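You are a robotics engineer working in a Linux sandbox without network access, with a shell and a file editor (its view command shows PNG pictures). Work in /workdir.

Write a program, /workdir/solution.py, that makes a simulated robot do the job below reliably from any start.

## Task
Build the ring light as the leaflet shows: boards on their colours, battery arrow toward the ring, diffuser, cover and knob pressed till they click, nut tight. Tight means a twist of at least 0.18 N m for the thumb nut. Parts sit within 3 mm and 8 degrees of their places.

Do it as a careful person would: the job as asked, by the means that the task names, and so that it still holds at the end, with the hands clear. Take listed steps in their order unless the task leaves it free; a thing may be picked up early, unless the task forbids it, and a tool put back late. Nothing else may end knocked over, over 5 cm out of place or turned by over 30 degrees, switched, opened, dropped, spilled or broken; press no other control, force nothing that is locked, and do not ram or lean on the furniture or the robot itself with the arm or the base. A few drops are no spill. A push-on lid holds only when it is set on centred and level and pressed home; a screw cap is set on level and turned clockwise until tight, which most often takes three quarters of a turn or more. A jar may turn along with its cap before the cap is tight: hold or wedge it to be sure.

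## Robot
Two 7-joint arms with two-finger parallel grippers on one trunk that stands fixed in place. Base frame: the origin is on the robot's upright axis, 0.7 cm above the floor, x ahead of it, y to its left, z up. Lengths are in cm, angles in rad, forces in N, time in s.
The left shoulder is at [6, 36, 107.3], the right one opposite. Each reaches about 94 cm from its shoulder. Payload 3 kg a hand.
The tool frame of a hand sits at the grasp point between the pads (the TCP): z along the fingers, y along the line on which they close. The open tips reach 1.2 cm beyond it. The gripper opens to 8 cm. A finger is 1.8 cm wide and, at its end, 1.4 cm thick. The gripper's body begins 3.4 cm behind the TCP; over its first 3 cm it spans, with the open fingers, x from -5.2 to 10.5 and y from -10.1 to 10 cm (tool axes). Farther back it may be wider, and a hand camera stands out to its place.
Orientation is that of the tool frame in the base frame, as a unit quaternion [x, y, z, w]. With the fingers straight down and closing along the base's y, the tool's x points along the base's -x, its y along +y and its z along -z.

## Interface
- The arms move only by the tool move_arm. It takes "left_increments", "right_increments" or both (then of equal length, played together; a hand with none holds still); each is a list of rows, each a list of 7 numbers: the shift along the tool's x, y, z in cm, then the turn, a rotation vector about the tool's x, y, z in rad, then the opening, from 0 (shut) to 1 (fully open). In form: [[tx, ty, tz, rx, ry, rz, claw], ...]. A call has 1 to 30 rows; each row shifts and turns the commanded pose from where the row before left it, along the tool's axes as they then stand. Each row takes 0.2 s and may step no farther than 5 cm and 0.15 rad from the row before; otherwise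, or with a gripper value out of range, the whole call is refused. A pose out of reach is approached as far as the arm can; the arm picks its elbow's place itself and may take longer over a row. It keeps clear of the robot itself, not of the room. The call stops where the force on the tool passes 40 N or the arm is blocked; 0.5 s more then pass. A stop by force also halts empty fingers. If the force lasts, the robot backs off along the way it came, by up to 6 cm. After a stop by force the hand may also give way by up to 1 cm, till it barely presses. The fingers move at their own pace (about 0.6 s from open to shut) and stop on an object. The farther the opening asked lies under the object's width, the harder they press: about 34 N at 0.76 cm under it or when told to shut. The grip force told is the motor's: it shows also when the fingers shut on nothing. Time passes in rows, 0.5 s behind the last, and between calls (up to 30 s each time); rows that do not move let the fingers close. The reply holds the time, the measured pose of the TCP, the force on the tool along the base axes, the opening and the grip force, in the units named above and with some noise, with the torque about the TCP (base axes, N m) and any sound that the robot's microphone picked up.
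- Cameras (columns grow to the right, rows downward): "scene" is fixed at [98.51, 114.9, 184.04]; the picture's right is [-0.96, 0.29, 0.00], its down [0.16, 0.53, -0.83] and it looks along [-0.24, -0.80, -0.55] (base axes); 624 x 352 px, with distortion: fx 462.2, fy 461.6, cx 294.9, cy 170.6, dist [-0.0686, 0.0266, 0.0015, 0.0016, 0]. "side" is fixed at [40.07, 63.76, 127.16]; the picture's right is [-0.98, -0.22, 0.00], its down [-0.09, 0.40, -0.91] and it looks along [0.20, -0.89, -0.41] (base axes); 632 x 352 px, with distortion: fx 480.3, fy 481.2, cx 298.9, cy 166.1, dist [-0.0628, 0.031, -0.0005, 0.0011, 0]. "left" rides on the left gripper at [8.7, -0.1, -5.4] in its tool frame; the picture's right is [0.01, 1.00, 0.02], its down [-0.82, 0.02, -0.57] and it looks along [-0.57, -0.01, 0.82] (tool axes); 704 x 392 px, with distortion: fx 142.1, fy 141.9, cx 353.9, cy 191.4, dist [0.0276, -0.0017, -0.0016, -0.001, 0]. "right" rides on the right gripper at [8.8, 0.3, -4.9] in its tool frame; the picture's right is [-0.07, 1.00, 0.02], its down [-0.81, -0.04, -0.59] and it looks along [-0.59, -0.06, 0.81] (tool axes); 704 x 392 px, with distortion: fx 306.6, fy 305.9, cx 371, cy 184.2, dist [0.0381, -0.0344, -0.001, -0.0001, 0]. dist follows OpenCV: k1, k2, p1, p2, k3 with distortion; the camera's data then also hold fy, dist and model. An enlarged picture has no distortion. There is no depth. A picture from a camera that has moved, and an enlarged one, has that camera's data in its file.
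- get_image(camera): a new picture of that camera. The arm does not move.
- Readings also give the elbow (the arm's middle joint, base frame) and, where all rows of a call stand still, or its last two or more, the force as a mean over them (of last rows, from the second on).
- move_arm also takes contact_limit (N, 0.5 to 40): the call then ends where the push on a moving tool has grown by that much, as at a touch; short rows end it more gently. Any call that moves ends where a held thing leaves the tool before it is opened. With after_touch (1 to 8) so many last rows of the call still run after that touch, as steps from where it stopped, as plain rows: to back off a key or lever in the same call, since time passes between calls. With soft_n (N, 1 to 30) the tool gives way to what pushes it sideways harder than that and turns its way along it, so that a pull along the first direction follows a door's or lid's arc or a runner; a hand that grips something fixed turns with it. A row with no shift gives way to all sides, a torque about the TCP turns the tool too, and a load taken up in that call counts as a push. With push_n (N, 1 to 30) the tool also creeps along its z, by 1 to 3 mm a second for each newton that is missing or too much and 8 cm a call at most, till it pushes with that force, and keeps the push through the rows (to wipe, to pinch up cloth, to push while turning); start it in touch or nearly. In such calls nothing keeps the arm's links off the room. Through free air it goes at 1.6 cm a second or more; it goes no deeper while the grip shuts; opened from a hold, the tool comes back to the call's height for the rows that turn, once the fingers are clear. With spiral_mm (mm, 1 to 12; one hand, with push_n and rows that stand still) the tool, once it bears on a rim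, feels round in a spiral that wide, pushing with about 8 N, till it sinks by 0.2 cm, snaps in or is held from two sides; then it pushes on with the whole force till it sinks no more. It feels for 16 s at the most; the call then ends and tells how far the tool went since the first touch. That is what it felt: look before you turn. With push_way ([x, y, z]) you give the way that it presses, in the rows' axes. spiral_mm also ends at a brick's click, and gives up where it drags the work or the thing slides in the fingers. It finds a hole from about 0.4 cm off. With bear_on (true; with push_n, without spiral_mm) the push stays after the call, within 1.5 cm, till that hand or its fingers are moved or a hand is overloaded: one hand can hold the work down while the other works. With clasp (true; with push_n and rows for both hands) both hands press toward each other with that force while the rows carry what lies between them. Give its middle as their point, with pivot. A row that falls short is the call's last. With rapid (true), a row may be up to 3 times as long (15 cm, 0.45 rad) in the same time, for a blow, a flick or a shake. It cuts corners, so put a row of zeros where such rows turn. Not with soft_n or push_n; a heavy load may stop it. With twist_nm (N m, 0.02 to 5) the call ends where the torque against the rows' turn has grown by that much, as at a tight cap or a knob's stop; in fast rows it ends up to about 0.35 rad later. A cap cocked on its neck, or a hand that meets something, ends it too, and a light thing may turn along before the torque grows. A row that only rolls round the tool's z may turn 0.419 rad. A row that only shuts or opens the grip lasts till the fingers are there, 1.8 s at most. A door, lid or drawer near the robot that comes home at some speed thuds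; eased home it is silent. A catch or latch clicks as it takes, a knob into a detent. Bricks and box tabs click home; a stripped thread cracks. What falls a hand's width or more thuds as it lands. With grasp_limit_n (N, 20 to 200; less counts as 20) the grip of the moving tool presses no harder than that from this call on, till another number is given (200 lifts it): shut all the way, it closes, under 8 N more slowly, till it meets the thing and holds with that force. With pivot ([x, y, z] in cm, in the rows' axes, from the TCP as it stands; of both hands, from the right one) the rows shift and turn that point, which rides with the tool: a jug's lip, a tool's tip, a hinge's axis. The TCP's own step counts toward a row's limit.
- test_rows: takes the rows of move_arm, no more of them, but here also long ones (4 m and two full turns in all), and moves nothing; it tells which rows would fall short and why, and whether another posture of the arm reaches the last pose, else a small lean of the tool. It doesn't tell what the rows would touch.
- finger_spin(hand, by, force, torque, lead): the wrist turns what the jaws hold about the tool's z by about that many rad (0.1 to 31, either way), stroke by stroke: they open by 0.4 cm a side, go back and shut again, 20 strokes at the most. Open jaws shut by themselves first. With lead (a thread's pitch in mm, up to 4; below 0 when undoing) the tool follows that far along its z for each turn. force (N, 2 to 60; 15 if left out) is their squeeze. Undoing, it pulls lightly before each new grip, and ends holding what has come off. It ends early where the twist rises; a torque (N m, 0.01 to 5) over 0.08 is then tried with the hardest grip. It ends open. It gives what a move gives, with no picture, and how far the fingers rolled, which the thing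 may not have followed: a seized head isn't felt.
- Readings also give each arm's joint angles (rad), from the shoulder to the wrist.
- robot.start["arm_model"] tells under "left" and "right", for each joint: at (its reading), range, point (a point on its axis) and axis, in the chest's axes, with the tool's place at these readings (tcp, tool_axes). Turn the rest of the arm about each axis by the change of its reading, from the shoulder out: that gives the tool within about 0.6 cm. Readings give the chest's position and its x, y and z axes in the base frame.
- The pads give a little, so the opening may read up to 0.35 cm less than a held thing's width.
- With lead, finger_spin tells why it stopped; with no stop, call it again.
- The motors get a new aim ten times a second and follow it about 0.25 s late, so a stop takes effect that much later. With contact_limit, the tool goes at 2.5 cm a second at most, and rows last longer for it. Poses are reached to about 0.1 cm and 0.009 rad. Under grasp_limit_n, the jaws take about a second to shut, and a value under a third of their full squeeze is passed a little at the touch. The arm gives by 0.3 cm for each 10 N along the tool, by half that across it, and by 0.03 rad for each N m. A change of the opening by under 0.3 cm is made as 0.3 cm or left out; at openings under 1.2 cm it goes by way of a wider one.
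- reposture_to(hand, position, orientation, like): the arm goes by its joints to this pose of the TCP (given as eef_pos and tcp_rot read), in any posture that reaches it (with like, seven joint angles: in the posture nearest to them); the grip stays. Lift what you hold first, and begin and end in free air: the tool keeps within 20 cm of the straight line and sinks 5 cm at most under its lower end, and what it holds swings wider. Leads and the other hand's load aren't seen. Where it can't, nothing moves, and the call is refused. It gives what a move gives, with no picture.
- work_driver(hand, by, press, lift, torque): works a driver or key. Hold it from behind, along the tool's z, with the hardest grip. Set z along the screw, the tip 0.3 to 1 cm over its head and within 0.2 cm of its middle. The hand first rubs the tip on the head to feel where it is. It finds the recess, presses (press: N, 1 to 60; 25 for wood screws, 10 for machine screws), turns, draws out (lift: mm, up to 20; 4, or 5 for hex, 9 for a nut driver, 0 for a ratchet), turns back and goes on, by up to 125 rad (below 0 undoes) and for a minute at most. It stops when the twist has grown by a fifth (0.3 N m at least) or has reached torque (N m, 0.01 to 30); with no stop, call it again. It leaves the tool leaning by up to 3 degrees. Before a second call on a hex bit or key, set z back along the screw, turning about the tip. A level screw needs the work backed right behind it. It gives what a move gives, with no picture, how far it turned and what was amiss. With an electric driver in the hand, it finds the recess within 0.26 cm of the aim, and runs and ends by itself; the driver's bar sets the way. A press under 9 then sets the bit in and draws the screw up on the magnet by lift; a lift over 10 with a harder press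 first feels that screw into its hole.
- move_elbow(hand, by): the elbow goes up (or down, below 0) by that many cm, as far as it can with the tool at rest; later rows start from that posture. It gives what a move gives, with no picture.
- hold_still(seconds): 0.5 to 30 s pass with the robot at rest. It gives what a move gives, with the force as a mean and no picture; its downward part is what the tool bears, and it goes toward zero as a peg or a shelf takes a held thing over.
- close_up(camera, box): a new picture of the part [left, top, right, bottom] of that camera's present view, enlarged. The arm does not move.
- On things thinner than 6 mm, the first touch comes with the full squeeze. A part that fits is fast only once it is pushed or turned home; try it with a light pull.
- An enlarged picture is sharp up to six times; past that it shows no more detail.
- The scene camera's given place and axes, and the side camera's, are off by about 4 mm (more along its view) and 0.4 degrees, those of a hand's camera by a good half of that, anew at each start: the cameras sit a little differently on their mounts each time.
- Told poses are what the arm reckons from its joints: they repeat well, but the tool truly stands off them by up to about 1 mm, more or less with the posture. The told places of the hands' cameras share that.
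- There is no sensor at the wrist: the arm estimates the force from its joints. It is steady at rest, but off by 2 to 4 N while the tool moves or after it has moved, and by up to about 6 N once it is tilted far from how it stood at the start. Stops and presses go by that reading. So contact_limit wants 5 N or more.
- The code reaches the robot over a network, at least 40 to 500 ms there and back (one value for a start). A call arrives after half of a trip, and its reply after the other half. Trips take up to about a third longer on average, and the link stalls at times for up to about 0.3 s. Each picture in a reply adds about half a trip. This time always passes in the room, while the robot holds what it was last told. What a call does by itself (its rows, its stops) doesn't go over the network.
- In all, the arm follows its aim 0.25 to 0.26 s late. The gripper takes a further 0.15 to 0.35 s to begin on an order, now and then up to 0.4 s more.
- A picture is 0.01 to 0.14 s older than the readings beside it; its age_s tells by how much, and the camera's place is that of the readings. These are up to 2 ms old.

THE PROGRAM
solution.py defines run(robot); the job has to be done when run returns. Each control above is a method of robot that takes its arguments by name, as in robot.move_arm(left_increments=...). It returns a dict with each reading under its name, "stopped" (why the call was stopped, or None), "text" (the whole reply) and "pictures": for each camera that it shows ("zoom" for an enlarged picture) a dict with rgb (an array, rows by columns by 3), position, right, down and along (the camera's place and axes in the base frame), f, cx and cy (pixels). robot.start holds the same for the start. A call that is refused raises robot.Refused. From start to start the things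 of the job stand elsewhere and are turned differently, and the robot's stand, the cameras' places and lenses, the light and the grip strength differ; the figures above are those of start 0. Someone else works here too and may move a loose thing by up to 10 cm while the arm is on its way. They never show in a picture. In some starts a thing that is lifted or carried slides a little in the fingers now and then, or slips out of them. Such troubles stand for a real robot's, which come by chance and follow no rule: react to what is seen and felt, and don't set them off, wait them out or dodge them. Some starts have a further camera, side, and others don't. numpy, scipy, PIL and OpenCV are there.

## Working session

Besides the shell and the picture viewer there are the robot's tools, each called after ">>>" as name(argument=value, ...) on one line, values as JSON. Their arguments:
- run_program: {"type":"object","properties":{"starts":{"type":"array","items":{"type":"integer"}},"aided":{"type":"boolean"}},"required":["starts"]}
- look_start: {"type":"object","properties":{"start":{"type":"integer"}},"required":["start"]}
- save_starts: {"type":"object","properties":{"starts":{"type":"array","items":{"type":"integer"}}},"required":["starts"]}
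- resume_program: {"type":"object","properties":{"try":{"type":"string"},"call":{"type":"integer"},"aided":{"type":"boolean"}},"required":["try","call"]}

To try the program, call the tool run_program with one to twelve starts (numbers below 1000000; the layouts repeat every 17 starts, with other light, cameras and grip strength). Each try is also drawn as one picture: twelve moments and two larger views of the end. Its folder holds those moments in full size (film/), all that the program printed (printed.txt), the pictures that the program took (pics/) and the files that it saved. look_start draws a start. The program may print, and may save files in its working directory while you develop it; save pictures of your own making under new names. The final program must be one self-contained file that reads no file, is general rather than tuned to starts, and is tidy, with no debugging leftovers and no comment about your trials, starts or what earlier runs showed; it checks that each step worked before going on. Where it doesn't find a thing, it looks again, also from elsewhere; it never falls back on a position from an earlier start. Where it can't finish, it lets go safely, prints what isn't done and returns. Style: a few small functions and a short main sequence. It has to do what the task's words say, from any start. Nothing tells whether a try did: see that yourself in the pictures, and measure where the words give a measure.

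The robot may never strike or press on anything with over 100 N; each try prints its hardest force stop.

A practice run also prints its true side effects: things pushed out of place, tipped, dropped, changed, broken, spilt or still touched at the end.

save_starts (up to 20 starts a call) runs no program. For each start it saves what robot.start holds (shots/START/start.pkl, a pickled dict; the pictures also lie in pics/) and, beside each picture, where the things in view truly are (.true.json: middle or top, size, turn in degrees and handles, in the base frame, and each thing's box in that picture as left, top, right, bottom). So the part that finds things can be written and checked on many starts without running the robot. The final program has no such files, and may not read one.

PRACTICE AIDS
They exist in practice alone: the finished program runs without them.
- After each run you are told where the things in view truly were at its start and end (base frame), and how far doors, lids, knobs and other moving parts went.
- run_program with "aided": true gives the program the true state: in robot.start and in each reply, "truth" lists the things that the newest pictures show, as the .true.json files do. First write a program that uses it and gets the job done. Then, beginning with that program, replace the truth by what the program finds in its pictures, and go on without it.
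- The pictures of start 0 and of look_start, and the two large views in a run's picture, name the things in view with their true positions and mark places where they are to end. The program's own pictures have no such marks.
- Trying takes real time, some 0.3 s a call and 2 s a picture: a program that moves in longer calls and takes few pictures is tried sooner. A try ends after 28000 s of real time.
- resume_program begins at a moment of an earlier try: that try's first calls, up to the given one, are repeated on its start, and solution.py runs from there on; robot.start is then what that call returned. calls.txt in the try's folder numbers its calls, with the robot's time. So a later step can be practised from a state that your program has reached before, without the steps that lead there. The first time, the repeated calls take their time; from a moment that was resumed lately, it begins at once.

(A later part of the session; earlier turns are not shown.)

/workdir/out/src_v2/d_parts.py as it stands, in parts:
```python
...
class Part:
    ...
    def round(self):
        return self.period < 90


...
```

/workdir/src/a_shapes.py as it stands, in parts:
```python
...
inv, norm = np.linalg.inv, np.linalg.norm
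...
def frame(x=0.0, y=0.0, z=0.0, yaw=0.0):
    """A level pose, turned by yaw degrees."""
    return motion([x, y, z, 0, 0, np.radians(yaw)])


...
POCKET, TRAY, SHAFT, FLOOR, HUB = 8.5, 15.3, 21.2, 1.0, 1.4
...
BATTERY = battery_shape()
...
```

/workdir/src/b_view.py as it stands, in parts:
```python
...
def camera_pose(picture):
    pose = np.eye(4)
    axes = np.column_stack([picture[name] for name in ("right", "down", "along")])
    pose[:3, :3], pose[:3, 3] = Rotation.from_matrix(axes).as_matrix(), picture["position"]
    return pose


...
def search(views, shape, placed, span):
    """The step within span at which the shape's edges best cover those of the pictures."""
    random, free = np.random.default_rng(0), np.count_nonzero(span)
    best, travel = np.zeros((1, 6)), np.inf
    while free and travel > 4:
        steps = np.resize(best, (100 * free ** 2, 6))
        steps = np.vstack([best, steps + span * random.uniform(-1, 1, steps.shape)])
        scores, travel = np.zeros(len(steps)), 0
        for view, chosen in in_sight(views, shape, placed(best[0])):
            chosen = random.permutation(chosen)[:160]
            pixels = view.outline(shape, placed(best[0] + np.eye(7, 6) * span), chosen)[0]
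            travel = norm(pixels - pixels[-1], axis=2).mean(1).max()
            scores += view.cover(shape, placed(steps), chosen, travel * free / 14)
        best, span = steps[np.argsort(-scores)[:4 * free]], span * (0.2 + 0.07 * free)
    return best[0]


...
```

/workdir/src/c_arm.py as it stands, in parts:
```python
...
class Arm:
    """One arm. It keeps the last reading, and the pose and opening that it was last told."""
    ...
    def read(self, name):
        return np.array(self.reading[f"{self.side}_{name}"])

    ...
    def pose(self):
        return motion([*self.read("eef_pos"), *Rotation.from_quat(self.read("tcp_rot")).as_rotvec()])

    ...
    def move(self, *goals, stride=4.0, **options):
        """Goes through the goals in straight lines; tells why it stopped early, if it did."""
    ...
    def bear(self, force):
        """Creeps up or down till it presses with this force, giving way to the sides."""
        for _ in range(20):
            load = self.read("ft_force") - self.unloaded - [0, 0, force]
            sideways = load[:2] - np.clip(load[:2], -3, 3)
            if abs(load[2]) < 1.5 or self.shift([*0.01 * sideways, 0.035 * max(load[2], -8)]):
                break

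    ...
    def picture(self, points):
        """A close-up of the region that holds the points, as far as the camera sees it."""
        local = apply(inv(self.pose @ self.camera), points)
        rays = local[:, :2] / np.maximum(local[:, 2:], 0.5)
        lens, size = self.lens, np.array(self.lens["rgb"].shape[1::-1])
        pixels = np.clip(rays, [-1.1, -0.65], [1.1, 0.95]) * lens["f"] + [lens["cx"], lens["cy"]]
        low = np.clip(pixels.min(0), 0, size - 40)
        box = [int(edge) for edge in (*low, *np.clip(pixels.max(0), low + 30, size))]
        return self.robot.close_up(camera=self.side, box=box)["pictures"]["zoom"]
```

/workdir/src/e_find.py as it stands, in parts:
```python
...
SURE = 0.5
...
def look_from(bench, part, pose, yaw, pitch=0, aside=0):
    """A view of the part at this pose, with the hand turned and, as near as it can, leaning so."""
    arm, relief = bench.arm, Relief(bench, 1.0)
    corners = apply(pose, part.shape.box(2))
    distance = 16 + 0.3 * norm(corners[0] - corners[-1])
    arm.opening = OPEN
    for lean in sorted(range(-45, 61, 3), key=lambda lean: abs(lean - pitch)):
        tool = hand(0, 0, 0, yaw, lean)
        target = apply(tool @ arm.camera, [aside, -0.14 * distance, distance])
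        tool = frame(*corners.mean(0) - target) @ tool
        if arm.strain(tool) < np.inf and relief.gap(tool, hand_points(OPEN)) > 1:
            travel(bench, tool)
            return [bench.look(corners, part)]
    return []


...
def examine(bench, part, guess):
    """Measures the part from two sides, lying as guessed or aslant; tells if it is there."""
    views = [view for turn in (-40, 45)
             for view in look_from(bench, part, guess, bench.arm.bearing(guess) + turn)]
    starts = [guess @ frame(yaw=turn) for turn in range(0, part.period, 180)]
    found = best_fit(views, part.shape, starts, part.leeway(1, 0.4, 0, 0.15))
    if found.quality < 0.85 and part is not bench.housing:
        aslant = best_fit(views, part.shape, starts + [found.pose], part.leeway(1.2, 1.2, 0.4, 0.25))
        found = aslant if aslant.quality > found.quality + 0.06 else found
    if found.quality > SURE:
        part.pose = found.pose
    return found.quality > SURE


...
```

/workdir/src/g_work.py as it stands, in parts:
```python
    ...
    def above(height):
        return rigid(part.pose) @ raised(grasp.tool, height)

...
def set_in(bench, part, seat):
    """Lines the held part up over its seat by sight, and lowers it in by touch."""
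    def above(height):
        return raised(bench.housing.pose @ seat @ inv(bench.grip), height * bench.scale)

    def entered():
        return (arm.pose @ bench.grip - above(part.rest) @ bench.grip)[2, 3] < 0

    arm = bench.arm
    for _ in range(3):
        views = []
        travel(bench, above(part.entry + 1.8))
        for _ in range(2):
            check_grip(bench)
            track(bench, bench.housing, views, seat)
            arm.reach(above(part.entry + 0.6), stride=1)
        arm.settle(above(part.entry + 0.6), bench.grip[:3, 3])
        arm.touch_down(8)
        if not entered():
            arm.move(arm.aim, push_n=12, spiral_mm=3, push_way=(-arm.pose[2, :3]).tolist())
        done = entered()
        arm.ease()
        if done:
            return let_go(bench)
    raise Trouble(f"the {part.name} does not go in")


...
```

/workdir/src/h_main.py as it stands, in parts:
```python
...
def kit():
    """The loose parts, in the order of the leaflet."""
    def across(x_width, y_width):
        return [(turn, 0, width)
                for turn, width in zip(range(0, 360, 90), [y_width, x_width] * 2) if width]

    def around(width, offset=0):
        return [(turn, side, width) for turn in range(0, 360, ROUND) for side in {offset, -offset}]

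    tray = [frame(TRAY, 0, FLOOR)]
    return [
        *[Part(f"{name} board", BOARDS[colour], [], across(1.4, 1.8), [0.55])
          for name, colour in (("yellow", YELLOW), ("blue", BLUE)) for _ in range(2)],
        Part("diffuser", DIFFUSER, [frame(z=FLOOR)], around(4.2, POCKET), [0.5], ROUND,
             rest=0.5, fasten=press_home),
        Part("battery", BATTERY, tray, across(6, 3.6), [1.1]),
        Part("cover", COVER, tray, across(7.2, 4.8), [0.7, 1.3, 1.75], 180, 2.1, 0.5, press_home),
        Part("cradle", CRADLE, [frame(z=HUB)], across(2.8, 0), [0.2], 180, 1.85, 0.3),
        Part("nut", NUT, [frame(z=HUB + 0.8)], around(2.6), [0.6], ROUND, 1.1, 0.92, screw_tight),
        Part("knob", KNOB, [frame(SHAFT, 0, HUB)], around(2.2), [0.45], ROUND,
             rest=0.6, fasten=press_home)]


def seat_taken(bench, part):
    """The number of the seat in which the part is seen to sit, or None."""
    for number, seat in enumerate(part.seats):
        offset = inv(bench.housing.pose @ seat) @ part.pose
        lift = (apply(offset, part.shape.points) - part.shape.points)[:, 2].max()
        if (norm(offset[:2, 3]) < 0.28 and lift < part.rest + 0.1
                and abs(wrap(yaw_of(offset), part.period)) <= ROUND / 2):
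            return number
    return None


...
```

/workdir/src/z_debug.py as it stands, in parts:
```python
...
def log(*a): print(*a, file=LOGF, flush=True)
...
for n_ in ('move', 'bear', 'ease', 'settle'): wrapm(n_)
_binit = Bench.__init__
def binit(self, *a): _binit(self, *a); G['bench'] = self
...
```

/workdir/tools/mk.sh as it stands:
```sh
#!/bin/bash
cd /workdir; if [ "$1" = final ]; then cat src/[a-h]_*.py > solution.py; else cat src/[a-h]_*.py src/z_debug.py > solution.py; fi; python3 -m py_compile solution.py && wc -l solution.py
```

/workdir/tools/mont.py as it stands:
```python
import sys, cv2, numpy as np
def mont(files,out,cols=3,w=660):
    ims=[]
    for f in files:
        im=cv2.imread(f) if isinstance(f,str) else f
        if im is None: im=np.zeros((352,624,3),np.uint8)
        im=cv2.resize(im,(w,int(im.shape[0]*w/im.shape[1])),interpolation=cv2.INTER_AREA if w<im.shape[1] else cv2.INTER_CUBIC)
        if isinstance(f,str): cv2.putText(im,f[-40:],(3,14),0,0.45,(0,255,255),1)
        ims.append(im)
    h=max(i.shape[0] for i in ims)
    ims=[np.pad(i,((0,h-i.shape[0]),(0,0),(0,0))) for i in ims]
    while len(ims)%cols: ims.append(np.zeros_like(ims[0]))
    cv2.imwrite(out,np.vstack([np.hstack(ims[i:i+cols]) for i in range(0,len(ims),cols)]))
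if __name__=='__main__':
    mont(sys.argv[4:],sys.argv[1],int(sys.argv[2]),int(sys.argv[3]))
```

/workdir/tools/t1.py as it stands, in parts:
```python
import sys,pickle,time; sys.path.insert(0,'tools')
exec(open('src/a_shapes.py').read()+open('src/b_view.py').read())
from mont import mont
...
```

```bash
cd /workdir && for s in 1 2 4 5; do echo "--- $s"; grep -E "^== |bear \[8|spiral|heard|TROUBLE|set_down|easel" runs/018_start$s/log.txt | sed -E 's/call.*//; s/tcp.*w [0-9.]+//' | tr -d '\n' | sed 's/== /\n/g; s/  */ /g'; echo; done; python3 tools/mont.py out/m.png 3 640 runs/018_start1/f{118,122,151,153,146,134}.jpg
```

```text
--- 1
 easel [90.79 -13.77 74.69 y5.1 t0.0] counter 31.8 tint [-0.02 -0.19 4.97]
yellow board bear [8] [] 8 F [-4.9 -3. 7.8] rel [-0.07 -0.01 0.03 y-0.1 t0.1] 
yellow board set_down [82.50 -47.50 74.87 y103.6 t0.0] bear [8] [] 9 F [1. 0.3 6.6] rel [0.02 0.02 -0.10 y0.4 t0.0] 
blue board bear [8] [] 7 F [-0.5 -2.5 7.2] rel [-0.04 0.02 0.10 y-0.2 t0.1] 
blue board bear [8] [] 3 F [-0.6 -0.7 7.9] rel [0.07 -0.03 1.06 y0.2 t0.3] move [] ['push_n', 'push_way', 'spiral_mm'] 1 F [ 0. -0.5 4.4] rel [-0.07 0.11 0.12 y0.1 t0.8] the right tool went since the first touch: [-0.13, -0.14, -0.94] | stopped in row 1 (right hand): it sank and bears again, or is held from two sides
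diffuser bear [8] [] 8 F [-3.2 -2.4 7. ] rel [0.07 0.06 0.06 y-0.1 t0.4] move [] [] 1 F [-6.9 -3. 26.1] heard: snap
battery TROUBLE in track the battery is no longer where it was TROUBLE in pick the battery is no longer where it was bear [8] [] 6 F [-5.5 0.2 7.3] rel [0.02 0.07 0.41 y-0.0 t0.2] 
cover 
--- 2
 easel [87.68 -23.49 74.82 y-4.4 t0.0] counter 21.8 tint [ 0. -0.19 5.04]
yellow board bear [8] [] 8 F [-2.6 -1.6 8.4] rel [0.04 0.01 -0.04 y-0.0 t0.2] 
yellow board bear [8] [] 6 F [-2.6 -1.9 6.9] rel [0.02 -0.01 0.02 y0.0 t0.2] 
blue board bear [8] [] 8 F [-0.4 0.6 7.6] rel [-0.07 -0.02 0.04 y-0.1 t0.2] 
blue board set_down [77.50 -52.50 74.62 y-111.6 t0.0] bear [8] [] 7 F [-4.4 -1.8 7.4] rel [-0.00 -0.05 0.07 y0.2 t0.2] 
diffuser bear [8] [] 7 F [-2.7 -0.6 7.1] rel [0.05 -0.06 0.09 y0.3 t0.2] move [] [] 1 F [-8.3 -4. 24.1] heard: snap bear [24] [] 2 F [-8.3 -4. 24.1] heard: snap
battery bear [8] [] 8 F [-3.7 1. 8.1] rel [0.01 0.07 -0.02 y0.4 t0.2] 
cover 
--- 4
 easel [88.91 -25.23 75.30 y-2.1 t0.0] counter 20.2 tint [ 0.07 -0.11 5.12]
yellow board bear [8] [] 6 F [-2.3 -0.1 8.5] rel [-0.05 -0.02 0.04 y0.2 t0.1] 
yellow board bear [8] [] 8 F [0. 1.4 6.8] rel [0.04 0.03 -0.03 y-0.3 t0.4] 
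blue board bear [8] [] 10 F [ 0.4 -2.1 8.3] rel [-0.05 0.05 0.08 y-0.5 t0.2] 
blue board bear [8] [] 6 F [-3.4 -1.9 7.7] rel [0.01 0.05 0.08 y-0.1 t0.1] 
diffuser bear [8] [] 7 F [-4.9 -1. 8.5] rel [0.04 -0.02 0.04 y-0.0 t0.3] move [] [] 1 F [-6. -2.4 21. ] heard: snap
battery bear [8] [] 5 F [-2.1 -0.8 7. ] rel [0.01 0.01 0.31 y-0.1 t0.1] 
cover 
--- 5
 easel [85.11 -24.49 75.65 y-4.0 t0.0] counter 22.0 tint [-0.12 -0.18 5.11]
yellow board bear [8] [] 6 F [-1.7 -2.1 7.1] rel [0.02 0.03 0.00 y-0.0 t0.1] 
yellow board bear [8] [] 8 F [-3.2 -0.2 9.3] rel [-0.05 -0.05 -0.02 y-0.2 t0.2] 
blue board bear [8] [] 6 F [-3.9 -1.6 7.5] rel [-0.03 0.02 0.02 y0.0 t0.2] 
blue board TROUBLE in track the blue board is no longer where it was TROUBLE in pick the blue board is no longer where it was bear [8] [] 7 F [-4.9 -3.2 8. ] rel [-0.09 -0.05 0.14 y0.2 t0.3] 
diffuser bear [8] [] 3 F [ 0.2 -0.1 7. ] rel [0.01 -0.05 0.93 y0.3 t0.1] move [] ['push_n', 'push_way', 'spiral_mm'] 1 F [0.6 0.3 1.3] rel [-0.34 -0.19 0.29 y-0.4 t0.9] the right tool went since the first touch: [-0.33, -0.13, -0.73] | stopped in row 1 (right hand): it sank and bears again, or is held from two sides move [] [] 1 F [-6.3 -2.7 23.6] heard: snap bear [24] [] 2 F [-6.3 -2.7 23.6] heard: snap
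battery bear [8] [] 9 F [-1.6 -1.4 6.7] rel [0.00 0.08 0.07 y-0.0 t0.4] 
cover 
```

View /workdir/out/m.png

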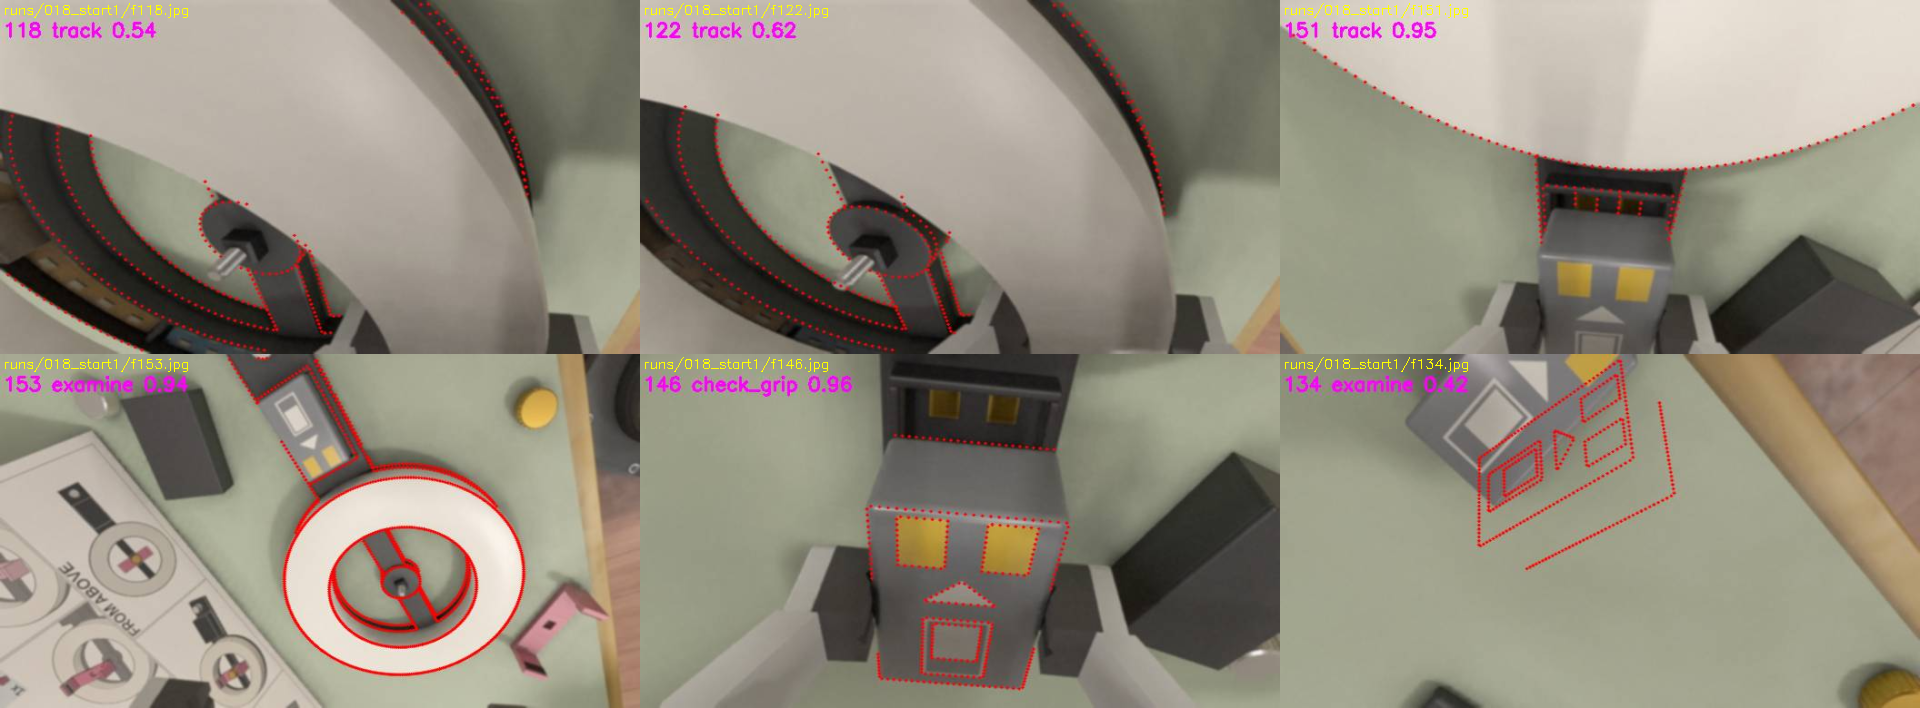

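```bash
cd /workdir && cat > tools/ed.py <<'E'
def ed(f,*pairs):
    p='/workdir/src/'+f; s=open(p).read()
    for a,b in zip(pairs[::2],pairs[1::2]):
        assert s.count(a)==1,(f,s.count(a),a)
        s=s.replace(a,b)
    open(p,'w').write(s)
E
PYTHONPATH=tools python3 - <<'E'
from ed import ed
ed('b_view.py','''    best, travel = np.zeros((1, 6)), np.inf
''','''    best, limit, travel = np.zeros((1, 6)), span, np.inf
''','''steps + span * random.uniform(-1, 1, steps.shape)])
''','''steps + span * random.uniform(-1, 1, steps.shape)])
        steps = np.clip(steps, -limit, limit)
''')
ed('e_find.py','distance = 16 + 0.3 *','distance = 15 + 0.38 *',
'''    starts = [guess @ frame(yaw=turn) for turn in range(0, part.period, 180)]
''','''    starts = [guess, guess @ frame(yaw=180)] if part.shape is BATTERY else [guess]
''','''    if found.quality > SURE:
        part.pose = found.pose
    return found.quality > SURE''','''    if found.quality > 1.15 * SURE:
        part.pose = found.pose
    return found.quality > 1.15 * SURE''')
ed('c_arm.py','''        return self.robot.close_up(camera=self.side, box=box)["pictures"]["zoom"]''','''        self.reading = {**self.reading, **self.robot.close_up(camera=self.side, box=box)}
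        return self.reading["pictures"]["zoom"]''')
ed('g_work.py','''    def entered():
        return (arm.pose @ bench.grip - above(part.rest) @ bench.grip)[2, 3] < 0
''','''    def way_left():
        return ((arm.pose - above(part.rest)) @ bench.grip)[2, 3]
''','''        if not entered():
            arm.move(arm.aim, push_n=12, spiral_mm=3, push_way=(-arm.pose[2, :3]).tolist())
        done = entered()
''','''        if way_left() > 0.17:
            arm.move(arm.aim, push_n=14, spiral_mm=3, push_way=(-arm.pose[2, :3]).tolist())
            arm.aim = arm.pose
            arm.bear(10)
        done = way_left() < 0.28
''')
ed('h_main.py','''    tray = [frame(TRAY, 0, FLOOR)]
''','''    tray = frame(TRAY, 0, FLOOR)
''','BATTERY, tray,','BATTERY, [tray],','COVER, tray,','COVER, [tray],','rest=0.5','rest=0.1','2.1, 0.5, press','2.1, 0.15, press','1.85, 0.3)','1.85)','1.1, 0.92,','1.1, 0.7,','rest=0.6','rest=0.2','part.rest + 0.1','part.rest + 0.35')
ed('z_debug.py','''_binit =''','''_pic = Arm.picture
def pic(self, pts):
    p0 = self.pose; r = _pic(self, pts); d = (camera_pose(r) @ inv(self.camera) - p0)[:3, 3]*10
    log('      creep', d, (self.pose-p0)[:3, 3]*10, r.get('age_s')); return r
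Arm.picture = pic
_binit =''')
E
tools/mk.sh
```

```text
1280 solution.py
```

>>> run_program(starts=[0,3,6,8], aided=true)

```text
start 0: the program ran to its end; ended at 1269 s after 859 calls; force stops 0; side effects: none; picture: runs/019_start0/film.png
truly, at the start (base frame, cm): ring light housing middle [70.3, -29.4, 76.4], turned -95.0 degrees; yellow light board middle [62.2, -57.7, 75.6], turned 82.0 degrees; blue light board middle [55.7, -55.7, 75.6], turned -120.0 degrees; yellow light board middle [79.7, -57.5, 75.6], turned 80.0 degrees; blue light board middle [69.2, -57.7, 75.6], turned 67.0 degrees; battery pack middle [54.9, -41.7, 75.8], turned 121.0 degrees; phone cradle middle [57.0, -11.2, 76.8], turned -169.0 degrees; battery cover middle [80.0, -40.5, 76.0], turned 85.0 degrees; diffuser ring middle [72.5, 0.8, 75.8], turned 27.0 degrees; thumb nut middle [54.7, -30.6, 75.5], turned -134.0 degrees; dimmer knob middle [77.7, -49.0, 75.5], turned -40.0 degrees; pair of orange shorts middle [73.1, 37.9, 93.6], its own corners (two of the hem, then the upper outer ends) [[69.0, 39.4, 90.4], [68.2, 27.5, 90.5], [78.9, 25.4, 90.8], [82.9, 39.2, 90.6]], the middle of its top edge [74.5, 30.0, 90.5], 18% lying open; green backdrop board middle [78.3, -27.6, 74.2], turned -95.0 degrees
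truly, at the end (base frame, cm): ring light housing middle [70.3, -29.4, 76.4], turned -95.0 degrees; yellow light board middle [62.9, -22.1, 76.6], turned 84.0 degrees; blue light board middle [70.2, -30.7, 76.6], turned 175.0 degrees; yellow light board middle [78.8, -23.6, 76.6], turned -95.0 degrees; blue light board middle [71.6, -14.8, 76.6], turned -5.0 degrees; battery pack middle [69.4, -38.9, 77.0], turned -96.0 degrees; phone cradle middle [67.5, -20.3, 79.2], turned 115.0 degrees; battery cover middle [69.4, -38.9, 77.0], turned 85.0 degrees; diffuser ring middle [70.9, -22.8, 76.9], turned 28.0 degrees; thumb nut middle [69.9, -52.3, 75.5], turned -134.0 degrees; dimmer knob middle [75.1, -55.0, 75.5], turned -42.0 degrees; pair of orange shorts middle [73.1, 37.9, 93.6], its own corners (two of the hem, then the upper outer ends) [[69.0, 39.4, 90.4], [68.2, 27.5, 90.5], [78.9, 25.4, 90.8], [82.9, 39.2, 90.6]], the middle of its top edge [74.5, 30.0, 90.5], 18% lying open; green backdrop board middle [78.3, -27.6, 74.2], turned -95.0 degrees
blue board: stopped in row 12 (right hand): the held thing left the tool; the commanded pose is now the measured one
cradle: stopped in row 13 (right hand): the held thing left the tool; the commanded pose is now the measured one
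Stopped: the cradle could not be fitted. Not done: cradle, nut, knob

start 3: the program ran to its end; ended at 1037 s after 737 calls; force stops 0; side effects: none; picture: runs/019_start3/film.png
truly, at the start (base frame, cm): ring light housing middle [71.3, -28.2, 76.2], turned -93.0 degrees; yellow light board middle [64.3, -57.2, 75.4], turned 92.0 degrees; blue light board middle [55.9, -54.7, 75.4], turned 107.0 degrees; yellow light board middle [82.5, -57.0, 75.4], turned -80.0 degrees; blue light board middle [71.4, -55.3, 75.4], turned 97.0 degrees; battery pack middle [57.2, -41.6, 75.6], turned 97.0 degrees; phone cradle middle [57.8, -8.6, 76.6], turned -149.0 degrees; battery cover middle [81.5, -38.7, 75.8], turned 87.0 degrees; diffuser ring middle [74.6, 4.1, 75.7], turned -64.0 degrees; thumb nut middle [55.9, -33.2, 75.3], turned -71.0 degrees; dimmer knob middle [82.7, -45.5, 75.3], turned -89.0 degrees; pair of orange shorts middle [71.7, 38.2, 93.4], its own corners (two of the hem, then the upper outer ends) [[67.6, 39.5, 90.2], [67.2, 27.6, 90.3], [78.0, 25.9, 90.6], [81.5, 39.8, 90.4]], the middle of its top edge [73.4, 30.4, 90.3], 18% lying open
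truly, at the end (base frame, cm): ring light housing middle [71.3, -28.2, 76.2], turned -93.0 degrees; yellow light board middle [63.5, -21.0, 76.5], turned 87.0 degrees; blue light board middle [71.1, -29.5, 76.5], turned 177.0 degrees; yellow light board middle [79.7, -21.8, 76.5], turned -93.0 degrees; blue light board middle [72.1, -13.2, 76.5], turned -3.0 degrees; battery pack middle [70.8, -38.0, 77.0], turned -93.0 degrees; phone cradle middle [57.8, -8.6, 76.6], turned -149.0 degrees; battery cover middle [81.7, -34.9, 75.8], turned 105.0 degrees; diffuser ring middle [71.6, -21.4, 76.8], turned -66.0 degrees; thumb nut middle [55.9, -33.2, 75.3], turned -71.0 degrees; dimmer knob middle [67.6, -52.5, 75.3], turned -87.0 degrees; pair of orange shorts middle [71.7, 38.2, 93.4], its own corners (two of the hem, then the upper outer ends) [[67.6, 39.5, 90.2], [67.2, 27.6, 90.3], [78.0, 25.9, 90.6], [81.5, 39.8, 90.4]], the middle of its top edge [73.4, 30.4, 90.3], 18% lying open; green backdrop board middle [79.2, -26.0, 74.0], turned -93.0 degrees
truly, parts that move: top sink unit drawer slides from 0 (shut) to 475 (open) mm: 0 at the start, 0 to 0 on the way, 0 at the end
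cover: stopped in row 6 (right hand): the held thing left the tool; the commanded pose is now the measured one
Stopped: the cover could not be fitted. Not done: cover, cradle, nut, knob

start 6: the program ran to its end; ended at 1102 s after 817 calls; force stops 0; side effects: none; picture: runs/019_start6/film.png
truly, at the start (base frame, cm): ring light housing middle [76.5, -15.4, 77.9], turned -97.0 degrees; yellow light board middle [88.7, -46.8, 77.1], turned 126.0 degrees; blue light board middle [73.3, -48.0, 77.1], turned -97.0 degrees; yellow light board middle [79.8, -46.5, 77.1], turned 92.0 degrees; blue light board middle [63.8, -48.5, 77.1], turned 61.0 degrees; battery pack middle [66.7, -29.5, 77.3], turned -19.0 degrees; phone cradle middle [61.5, 3.1, 78.2], turned -31.0 degrees; battery cover middle [84.3, -27.1, 77.5], turned 73.0 degrees; diffuser ring middle [75.0, 14.6, 77.3], turned 75.0 degrees; thumb nut middle [64.9, -21.8, 77.0], turned -86.0 degrees; dimmer knob middle [86.6, -34.3, 77.1], turned 121.0 degrees; pair of orange shorts middle [66.9, 48.4, 95.2], its own corners (two of the hem, then the upper outer ends) [[62.6, 49.1, 92.0], [64.0, 37.2, 92.0], [74.9, 37.0, 92.3], [76.4, 51.3, 92.1]], the middle of its top edge [69.7, 40.8, 92.0], 18% lying open
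truly, at the end (base frame, cm): ring light housing middle [76.5, -15.3, 77.9], turned -98.0 degrees; yellow light board middle [84.5, -10.2, 78.1], turned -98.0 degrees; blue light board middle [78.2, -1.9, 78.1], turned -7.0 degrees; yellow light board middle [70.1, -8.3, 78.1], turned 82.0 degrees; blue light board middle [76.2, -16.5, 78.1], turned 172.0 degrees; battery pack middle [75.4, -24.0, 78.3], turned -98.0 degrees; phone cradle middle [77.7, -11.7, 79.6], turned -78.0 degrees; battery cover middle [75.3, -24.0, 78.5], turned 83.0 degrees; diffuser ring middle [77.3, -9.3, 78.3], turned 77.0 degrees; thumb nut middle [67.4, -22.5, 77.0], turned -81.0 degrees; dimmer knob middle [82.3, -44.8, 77.1], turned 121.0 degrees; pair of orange shorts middle [66.9, 48.4, 95.2], its own corners (two of the hem, then the upper outer ends) [[62.6, 49.1, 92.0], [64.0, 37.2, 92.0], [74.9, 37.0, 92.3], [76.4, 51.3, 92.1]], the middle of its top edge [69.7, 40.8, 92.0], 18% lying open
diffuser: the diffuser is no longer where it was
cradle: the arm fell short
Stopped: the cradle could not be fitted. Not done: cradle, nut, knob

start 8: the program ran to its end; ended at 1312 s after 836 calls; force stops 0; side effects: none; picture: runs/019_start8/film.png
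truly, at the start (base frame, cm): ring light housing middle [74.7, -20.7, 77.6], turned -73.0 degrees; yellow light board middle [63.8, -53.3, 76.8], turned 120.0 degrees; blue light board middle [89.3, -50.1, 76.8], turned 111.0 degrees; yellow light board middle [78.9, -50.9, 76.8], turned 116.0 degrees; blue light board middle [72.9, -51.4, 76.8], turned -89.0 degrees; battery pack middle [64.7, -35.1, 77.0], turned 178.0 degrees; phone cradle middle [61.2, -4.8, 77.9], turned 118.0 degrees; battery cover middle [85.6, -33.4, 77.2], turned 92.0 degrees; diffuser ring middle [75.0, 7.3, 77.1], turned 57.0 degrees; thumb nut middle [63.3, -27.9, 76.8], turned 44.0 degrees; dimmer knob middle [85.6, -39.0, 76.8], turned 58.0 degrees
truly, at the end (base frame, cm): ring light housing middle [74.5, -21.1, 77.6], turned -70.0 degrees; yellow light board middle [65.9, -18.0, 77.8], turned 110.0 degrees; blue light board middle [75.1, -22.2, 77.8], turned -159.0 degrees; yellow light board middle [79.1, -13.2, 77.8], turned -70.0 degrees; blue light board middle [70.0, -8.9, 77.8], turned 21.0 degrees; battery pack middle [77.4, -29.0, 78.1], turned -70.0 degrees; phone cradle middle [72.5, -15.6, 79.2], turned 111.0 degrees; battery cover middle [77.4, -29.0, 78.2], turned 110.0 degrees; diffuser ring middle [72.5, -15.6, 78.0], turned 65.0 degrees; thumb nut middle [72.5, -15.6, 78.8], turned 173.0 degrees; dimmer knob middle [79.3, -34.2, 78.1], turned 164.0 degrees; pair of orange shorts middle [68.1, 45.4, 95.0], its own corners (two of the hem, then the upper outer ends) [[63.8, 46.2, 91.8], [64.8, 34.3, 91.9], [75.7, 33.9, 92.2], [77.6, 48.1, 92.0]], the middle of its top edge [70.6, 37.8, 91.9], 18% lying open
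yellow board: the yellow board is no longer where it was
cover: the cover is no longer where it was
knob: the housing is no longer where it was
The ring light is built.
```

```bash
cd /workdir; cat > tools/lg.sh <<'E'
#!/bin/bash
# lg.sh run part [exclude-regex]
awk -v p="$2" '/^== /{on=($0 ~ p)} on' /workdir/runs/$1/log.txt | grep -vE "${3:-fit [0-9]|creep|settle|ease|contact_limit.*w [0-9.]+ $|examine housing}" | sed -E 's/ real [0-9]+//; s/  +/ /g' | cut -c1-200
E
chmod +x tools/lg.sh; cat runs/019_start*/log.txt | grep creep | python3 -c "
import sys,re,numpy as np
A=np.array([[float(x) for x in re.findall(r'-?\d+\.?\d*',l)][:6] for l in sys.stdin]); print(A.shape,A.mean(0).round(2),A.std(0).round(2),abs(A).max(0))"; tools/lg.sh 019_start3 cover; echo; tools/lg.sh 019_start6 cradle | head -40
```

```text
(827, 6) [0.02 0.01 0.01 0.   0.   0.  ] [0.24 0.27 0.27 0.   0.   0.  ] [0.77 1.01 1.74 0.   0.   0.  ]
== cover call 363 t=521
 examine cover [81.64 -38.66 74.32 y87.0 t0.0] -> True [81.54 -38.63 74.32 y86.9 t0.0] call 367 t=529
 seat_taken None [0.21 10.02 -1.10 y180.0 t0.0]
 pick cover pitch -10 w 7.75 open 8.00 h 2.74 twist -46 stretch 64.2 call 367 t=529
 picked w 7.72 F 32
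 set_down [80.00 -37.50 74.41 y131.9 t0.0] call 380 t=543
 bear [6] [] 7 F [-1.7 0.2 5.1] tcp [ 79.95 -37.65 77.13] tw -2 Mz -0.12 w 7.72 
 examine cover [79.96 -37.54 74.42 y132.0 t0.2] -> True [79.95 -37.58 74.35 y132.0 t0.2] call 403 t=574
 seat_taken None [-0.70 8.50 -1.08 y-134.9 t0.2]
 pick cover pitch -0 w 5.17 open 6.37 h 2.60 twist 88 stretch 65.9 call 403 t=574
 picked w 5.12 F 32
 set_in twist 43 stretch 56.8 call 416 t=589
 move [] [] 1 F [-1.1 1. 1.2] tcp [ 74.26 -37.72 81.9 ] tw 60 Mz -0.12 w 0.32 stopped in row 6 (right hand): the held thing left the tool
 TROUBLE in set_in stopped in row 6 (right hand): the held thing left the tool; the commanded pose is now the
 free_hand w 0.32 call 418 t=592
 examine cover [74.23 -37.82 79.35 y104.2 t0.3] -> False [74.23 -37.82 79.35 y104.2 t0.3] call 428 t=612
 survey 0 call 428 t=612
 stock cover[81.85 -34.81 74.19 y105.4 t0.0] cradle[57.89 -8.53 74.32 y31.1 t0.0] nut[55.98 -33.20 74.27 y-0.0 t0.0] knob[83.02 -45.42 74.13 y-0.0 t0.0]
 examine cover [55.50 30.25 76.81 y175.0 t0.0] -> False [81.85 -34.81 74.19 y105.4 t0.0] call 438 t=629
 examine cover [55.75 32.75 74.41 y0.0 t0.0] -> False [81.85 -34.81 74.19 y105.4 t0.0] call 438 t=629
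 examine cover [81.75 -34.75 74.41 y105.0 t0.0] -> True [81.71 -34.84 74.39 y105.1 t0.0] call 442 t=640
 seat_taken None [-3.31 9.98 -1.04 y-161.9 t0.0]
 examine knob [83.02 -45.42 74.13 y-0.0 t0.0] -> True [82.76 -45.43 74.35 y-0.0 t0.0] call 446 t=648
 pick knob pitch -10 w 2.37 open 3.57 h 1.82 twist -8 stretch 66.8 call 446 t=648
 picked w 2.30 F 32
 set_down [77.50 -55.00 74.41 y-0.0 t0.0] call 459 t=662
 bear [6] [] 6 F [-2.4 0.7 5.9] tcp [ 77.38 -55.15 76.14] tw 0 Mz 0.10 w 2.30 
 examine cover [81.71 -34.84 74.39 y105.1 t0.0] -> True [81.71 -34.83 74.40 y105.1 t0.0] call 482 t=692
 seat_taken None [-3.33 9.99 -1.04 y-161.9 t0.0]
 examine knob [77.50 -55.01 74.33 y-0.0 t0.2] -> True [77.35 -55.10 74.36 y-0.0 t0.2] call 486 t=700
 pick knob pitch -0 w 2.37 open 3.57 h 1.68 twist -0 stretch 65.9 call 486 t=700
 picked w 2.30 F 32
 set_down [67.50 -52.50 74.41 y-0.0 t0.0] call 499 t=714
 bear [6] [] 5 F [-2.5 0.2 4.9] tcp [ 67.71 -52.58 76.07] tw 1 Mz 0.00 w 2.30 
 examine cover [81.71 -34.83 74.40 y105.1 t0.0] -> True [81.70 -34.82 74.38 y105.1 t0.0] call 520 t=744
 seat_taken None [-3.29 9.98 -1.02 y-161.9 t0.0]
 examine knob [67.60 -52.56 74.40 y0.5 t0.3] -> True [67.68 -52.54 74.32 y0.5 t0.3] call 524 t=752
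 pick knob pitch -0 w 2.37 open 3.57 h 1.68 twist 0 stretch 56.0 call 524 t=752
 picked w 2.30 F 32
 set_down [77.50 -55.00 74.41 y0.5 t0.0] call 534 t=763
 bear [6] [] 5 F [-1.4 1.3 5.5] tcp [ 77.54 -55.03 76.01] tw 0 Mz -0.08 w 2.30 
 examine cover [81.70 -34.82 74.38 y105.1 t0.0] -> True [81.71 -34.83 74.39 y105.1 t0.0] call 557 t=794
 seat_taken None [-3.33 10.00 -1.03 y-161.9 t0.0]
 examine knob [77.42 -55.02 74.41 y0.5 t0.4] -> True [77.56 -54.96 74.35 y0.5 t0.4] call 561 t=802
 pick knob pitch -0 w 2.37 open 3.57 h 1.68 twist 0 stretch 66.1 call 561 t=802
 picked w 2.30 F 32
 set_down [67.50 -52.50 74.41 y0.5 t0.0] call 571 t=814
 bear [6] [] 7 F [-2.1 0. 6.4] tcp [ 67.54 -52.45 76.08] tw 0 Mz -0.15 w 2.30 
 examine cover [81.71 -34.83 74.39 y105.1 t0.0] -> True [81.70 -34.82 74.41 y105.1 t0.0] call 595 t=846
 seat_taken None [-3.34 9.99 -1.03 y-161.9 t0.0]
 examine knob [67.52 -52.36 74.35 y0.3 t0.2] -> True [67.59 -52.35 74.35 y0.3 t0.2] call 599 t=854
 pick knob pitch -0 w 2.37 open 3.57 h 1.68 twist 0 stretch 56.0 call 599 t=854
 picked w 2.30 F 32
 set_down [77.50 -55.00 74.41 y0.3 t0.0] call 611 t=866
 bear [6] [] 6 F [ 0.2 -0.3 5.4] tcp [ 77.58 -55.07 75.99] tw 1 Mz 0.00 w 2.30 
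 examine cover [81.70 -34.82 74.41 y105.1 t0.0] -> True [81.70 -34.81 74.40 y105.1 t0.0] call 634 t=898
 seat_taken None [-3.33 9.99 -1.04 y-161.9 t0.0]
 examine knob [77.54 -55.00 74.34 y0.8 t0.2] -> True [77.61 -55.00 74.36 y0.8 t0.2] call 638 t=906
 pick knob pitch -0 w 2.37 open 3.57 h 1.68 twist 1 stretch 66.1 call 638 t=906
 picked w 2.30 F 32
 set_down [67.50 -52.50 74.41 y0.8 t0.0] call 646 t=915
 bear [6] [] 6 F [-1.3 2.1 5.2] tcp [ 67.6 -52.45 76.02] tw 1 Mz 0.06 w 2.30 
 examine cover [81.70 -34.81 74.40 y105.1 t0.0] -> True [81.71 -34.81 74.37 y105.1 t0.0] call 669 t=947
 seat_taken None [-3.35 9.98 -1.06 y-161.9 t0.0]
 examine knob [67.55 -52.41 74.31 y0.8 t0.1] -> True [67.54 -52.40 74.35 y0.8 t0.1] call 673 t=955
 pick knob pitch -0 w 2.37 open 3.57 h 1.68 twist 1 stretch 55.9 call 673 t=955
 picked w 2.30 F 33
 set_down [77.50 -55.00 74.41 y0.8 t0.0] call 682 t=966
 bear [6] [] 6 F [-0.8 1.3 4.7] tcp [ 77.56 -54.97 76.07] tw 0 Mz -0.20 w 2.30 
 examine cover [81.71 -34.81 74.37 y105.1 t0.0] -> True [81.72 -34.81 74.38 y105.1 t0.0] call 705 t=997
 seat_taken None [-3.35 10.00 -1.05 y-161.9 t0.0]
 examine knob [77.42 -55.01 74.38 y0.8 t0.3] -> True [77.60 -54.90 74.38 y0.8 t0.3] call 709 t=1005
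 pick knob pitch -0 w 2.37 open 3.57 h 1.68 twist 1 stretch 66.0 call 709 t=1005
 picked w 2.30 F 32
 set_down [67.50 -52.50 74.41 y0.8 t0.0] call 722 t=1019
 bear [6] [] 6 F [-1.3 0.1 5.7] tcp [ 67.71 -52.45 76.04] tw 1 Mz -0.09 w 2.30 
 TROUBLE in build_in the cover could not be fitted
END call 737 t=1036

== cradle call 425 t=579
 examine cradle [61.56 3.03 76.21 y148.7 t0.0] -> True [61.55 3.03 76.22 y148.6 t0.0] call 429 t=586
 seat_taken None [-10.50 -17.79 -1.40 y-113.7 t0.0]
 pick cradle pitch -0 w 2.72 open 3.92 h 1.39 twist -21 stretch 59.8 call 429 t=586
 picked w 2.62 F 39
 set_in twist -73 stretch 67.8 call 442 t=599
 bear [8] [] 4 F [-2. 0.4 7.5] rel [0.09 -0.01 2.50 y0.2 t0.5] 
 move [] ['push_n', 'push_way', 'spiral_mm'] 1 F [ 0.4 0.2 -8.5] rel [-0.10 0.17 2.44 y-1.0 t0.4] the right tool went since the first touch: [-0.21, -0.16, -0.05]
 bear [10] [] 5 F [-5.1 -2.8 9. ] rel [-0.02 0.17 2.44 y0.0 t0.5] 
 TROUBLE in set_in the arm fell short
 free_hand w 2.62 call 470 t=639
 examine cradle [76.88 -9.44 79.96 y82.5 t0.2] -> False [76.88 -9.44 79.96 y82.5 t0.2] call 481 t=657
 survey 0 call 481 t=657
 stock cradle[78.69 -10.95 76.18 y104.7 t0.0] nut[64.94 -21.87 76.18 y10.0 t0.0] knob[86.47 -34.38 76.28 y-0.0 t0.0]
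 examine cradle [77.50 -11.00 77.43 y105.0 t0.0] -> True [77.35 -10.88 78.06 y103.7 t26.9] call 495 t=684
 seat_taken None [1.54 0.30 0.50 y-158.7 t26.9]
 examine nut [64.94 -21.87 76.18 y10.0 t0.0] -> True [64.91 -21.84 76.23 y10.0 t0.0] call 499 t=693
 pick nut pitch -0 w 2.52 open 3.72 h 1.78 twist -4 stretch 52.5 call 499 t=693
 picked w 2.39 F 39
 set_down [62.50 -32.50 76.23 y10.0 t0.0] call 508 t=701
 bear [6] [] 5 F [-1.3 -1.3 4.8] tcp [ 62.5 -32.58 78.06] tw 7 Mz -0.22 w 2.39 
 examine cradle [77.35 -10.88 78.06 y103.7 t26.9] -> True [77.40 -10.76 77.95 y103.8 t33.8] call 529 t=728
 seat_taken None [1.41 0.31 0.38 y-158.6 t33.8]
 examine knob [86.47 -34.38 76.28 y-0.0 t0.0] -> True [86.57 -34.41 76.18 y0.0 t0.0] call 533 t=738
 pick knob pitch -18 w 2.13 open 3.33 h 1.86 twist -31 stretch 67.0 call 533 t=738
 picked w 1.99 F 39
 set_down [82.50 -45.00 76.23 y0.0 t0.0] call 546 t=752
 bear [6] [] 6 F [-1.4 1.6 4.7] tcp [ 82.27 -44.95 78.17] tw -23 Mz -0.17 w 1.99 
 examine cradle [77.40 -10.76 77.95 y103.8 t33.8] -> True [77.39 -10.75 77.92 y103.4 t33.8] call 569 t=781
 seat_taken None [1.41 0.31 0.36 y-159.0 t33.8]
 examine nut [62.49 -32.68 76.23 y10.0 t0.0] -> True [62.44 -32.67 76.21 y10.0 t0.0] call 573 t=791
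 pick nut pitch -0 w 2.52 open 3.72 h 1.78 twist 7 stretch 48.5 call 573 t=791
 picked w 2.42 F 39
 set_down [67.50 -22.50 76.23 y10.0 t0.0] call 586 t=802
 bear [6] [] 6 F [-0.1 0.3 4.9] tcp [ 67.53 -22.61 78.04] tw -2 Mz -0.15 w 2.42 
 examine cradle [77.39 -10.75 77.92 y103.4 t33.8] -> True [77.39 -10.76 77.93 y103.2 t33.8] call 608 t=830
 seat_taken None [1.38 0.31 0.35 y-159.2 t33.8]
 examine nut [67.57 -22.58 76.21 y10.0 t0.0] -> True [67.53 -22.60 76.19 y10.0 t0.0] call 612 t=840
 pick nut pitch -0 w 2.52 open 3.72 h 1.78 twist -2 stretch 54.9 call 612 t=840
 picked w 2.42 F 39
```

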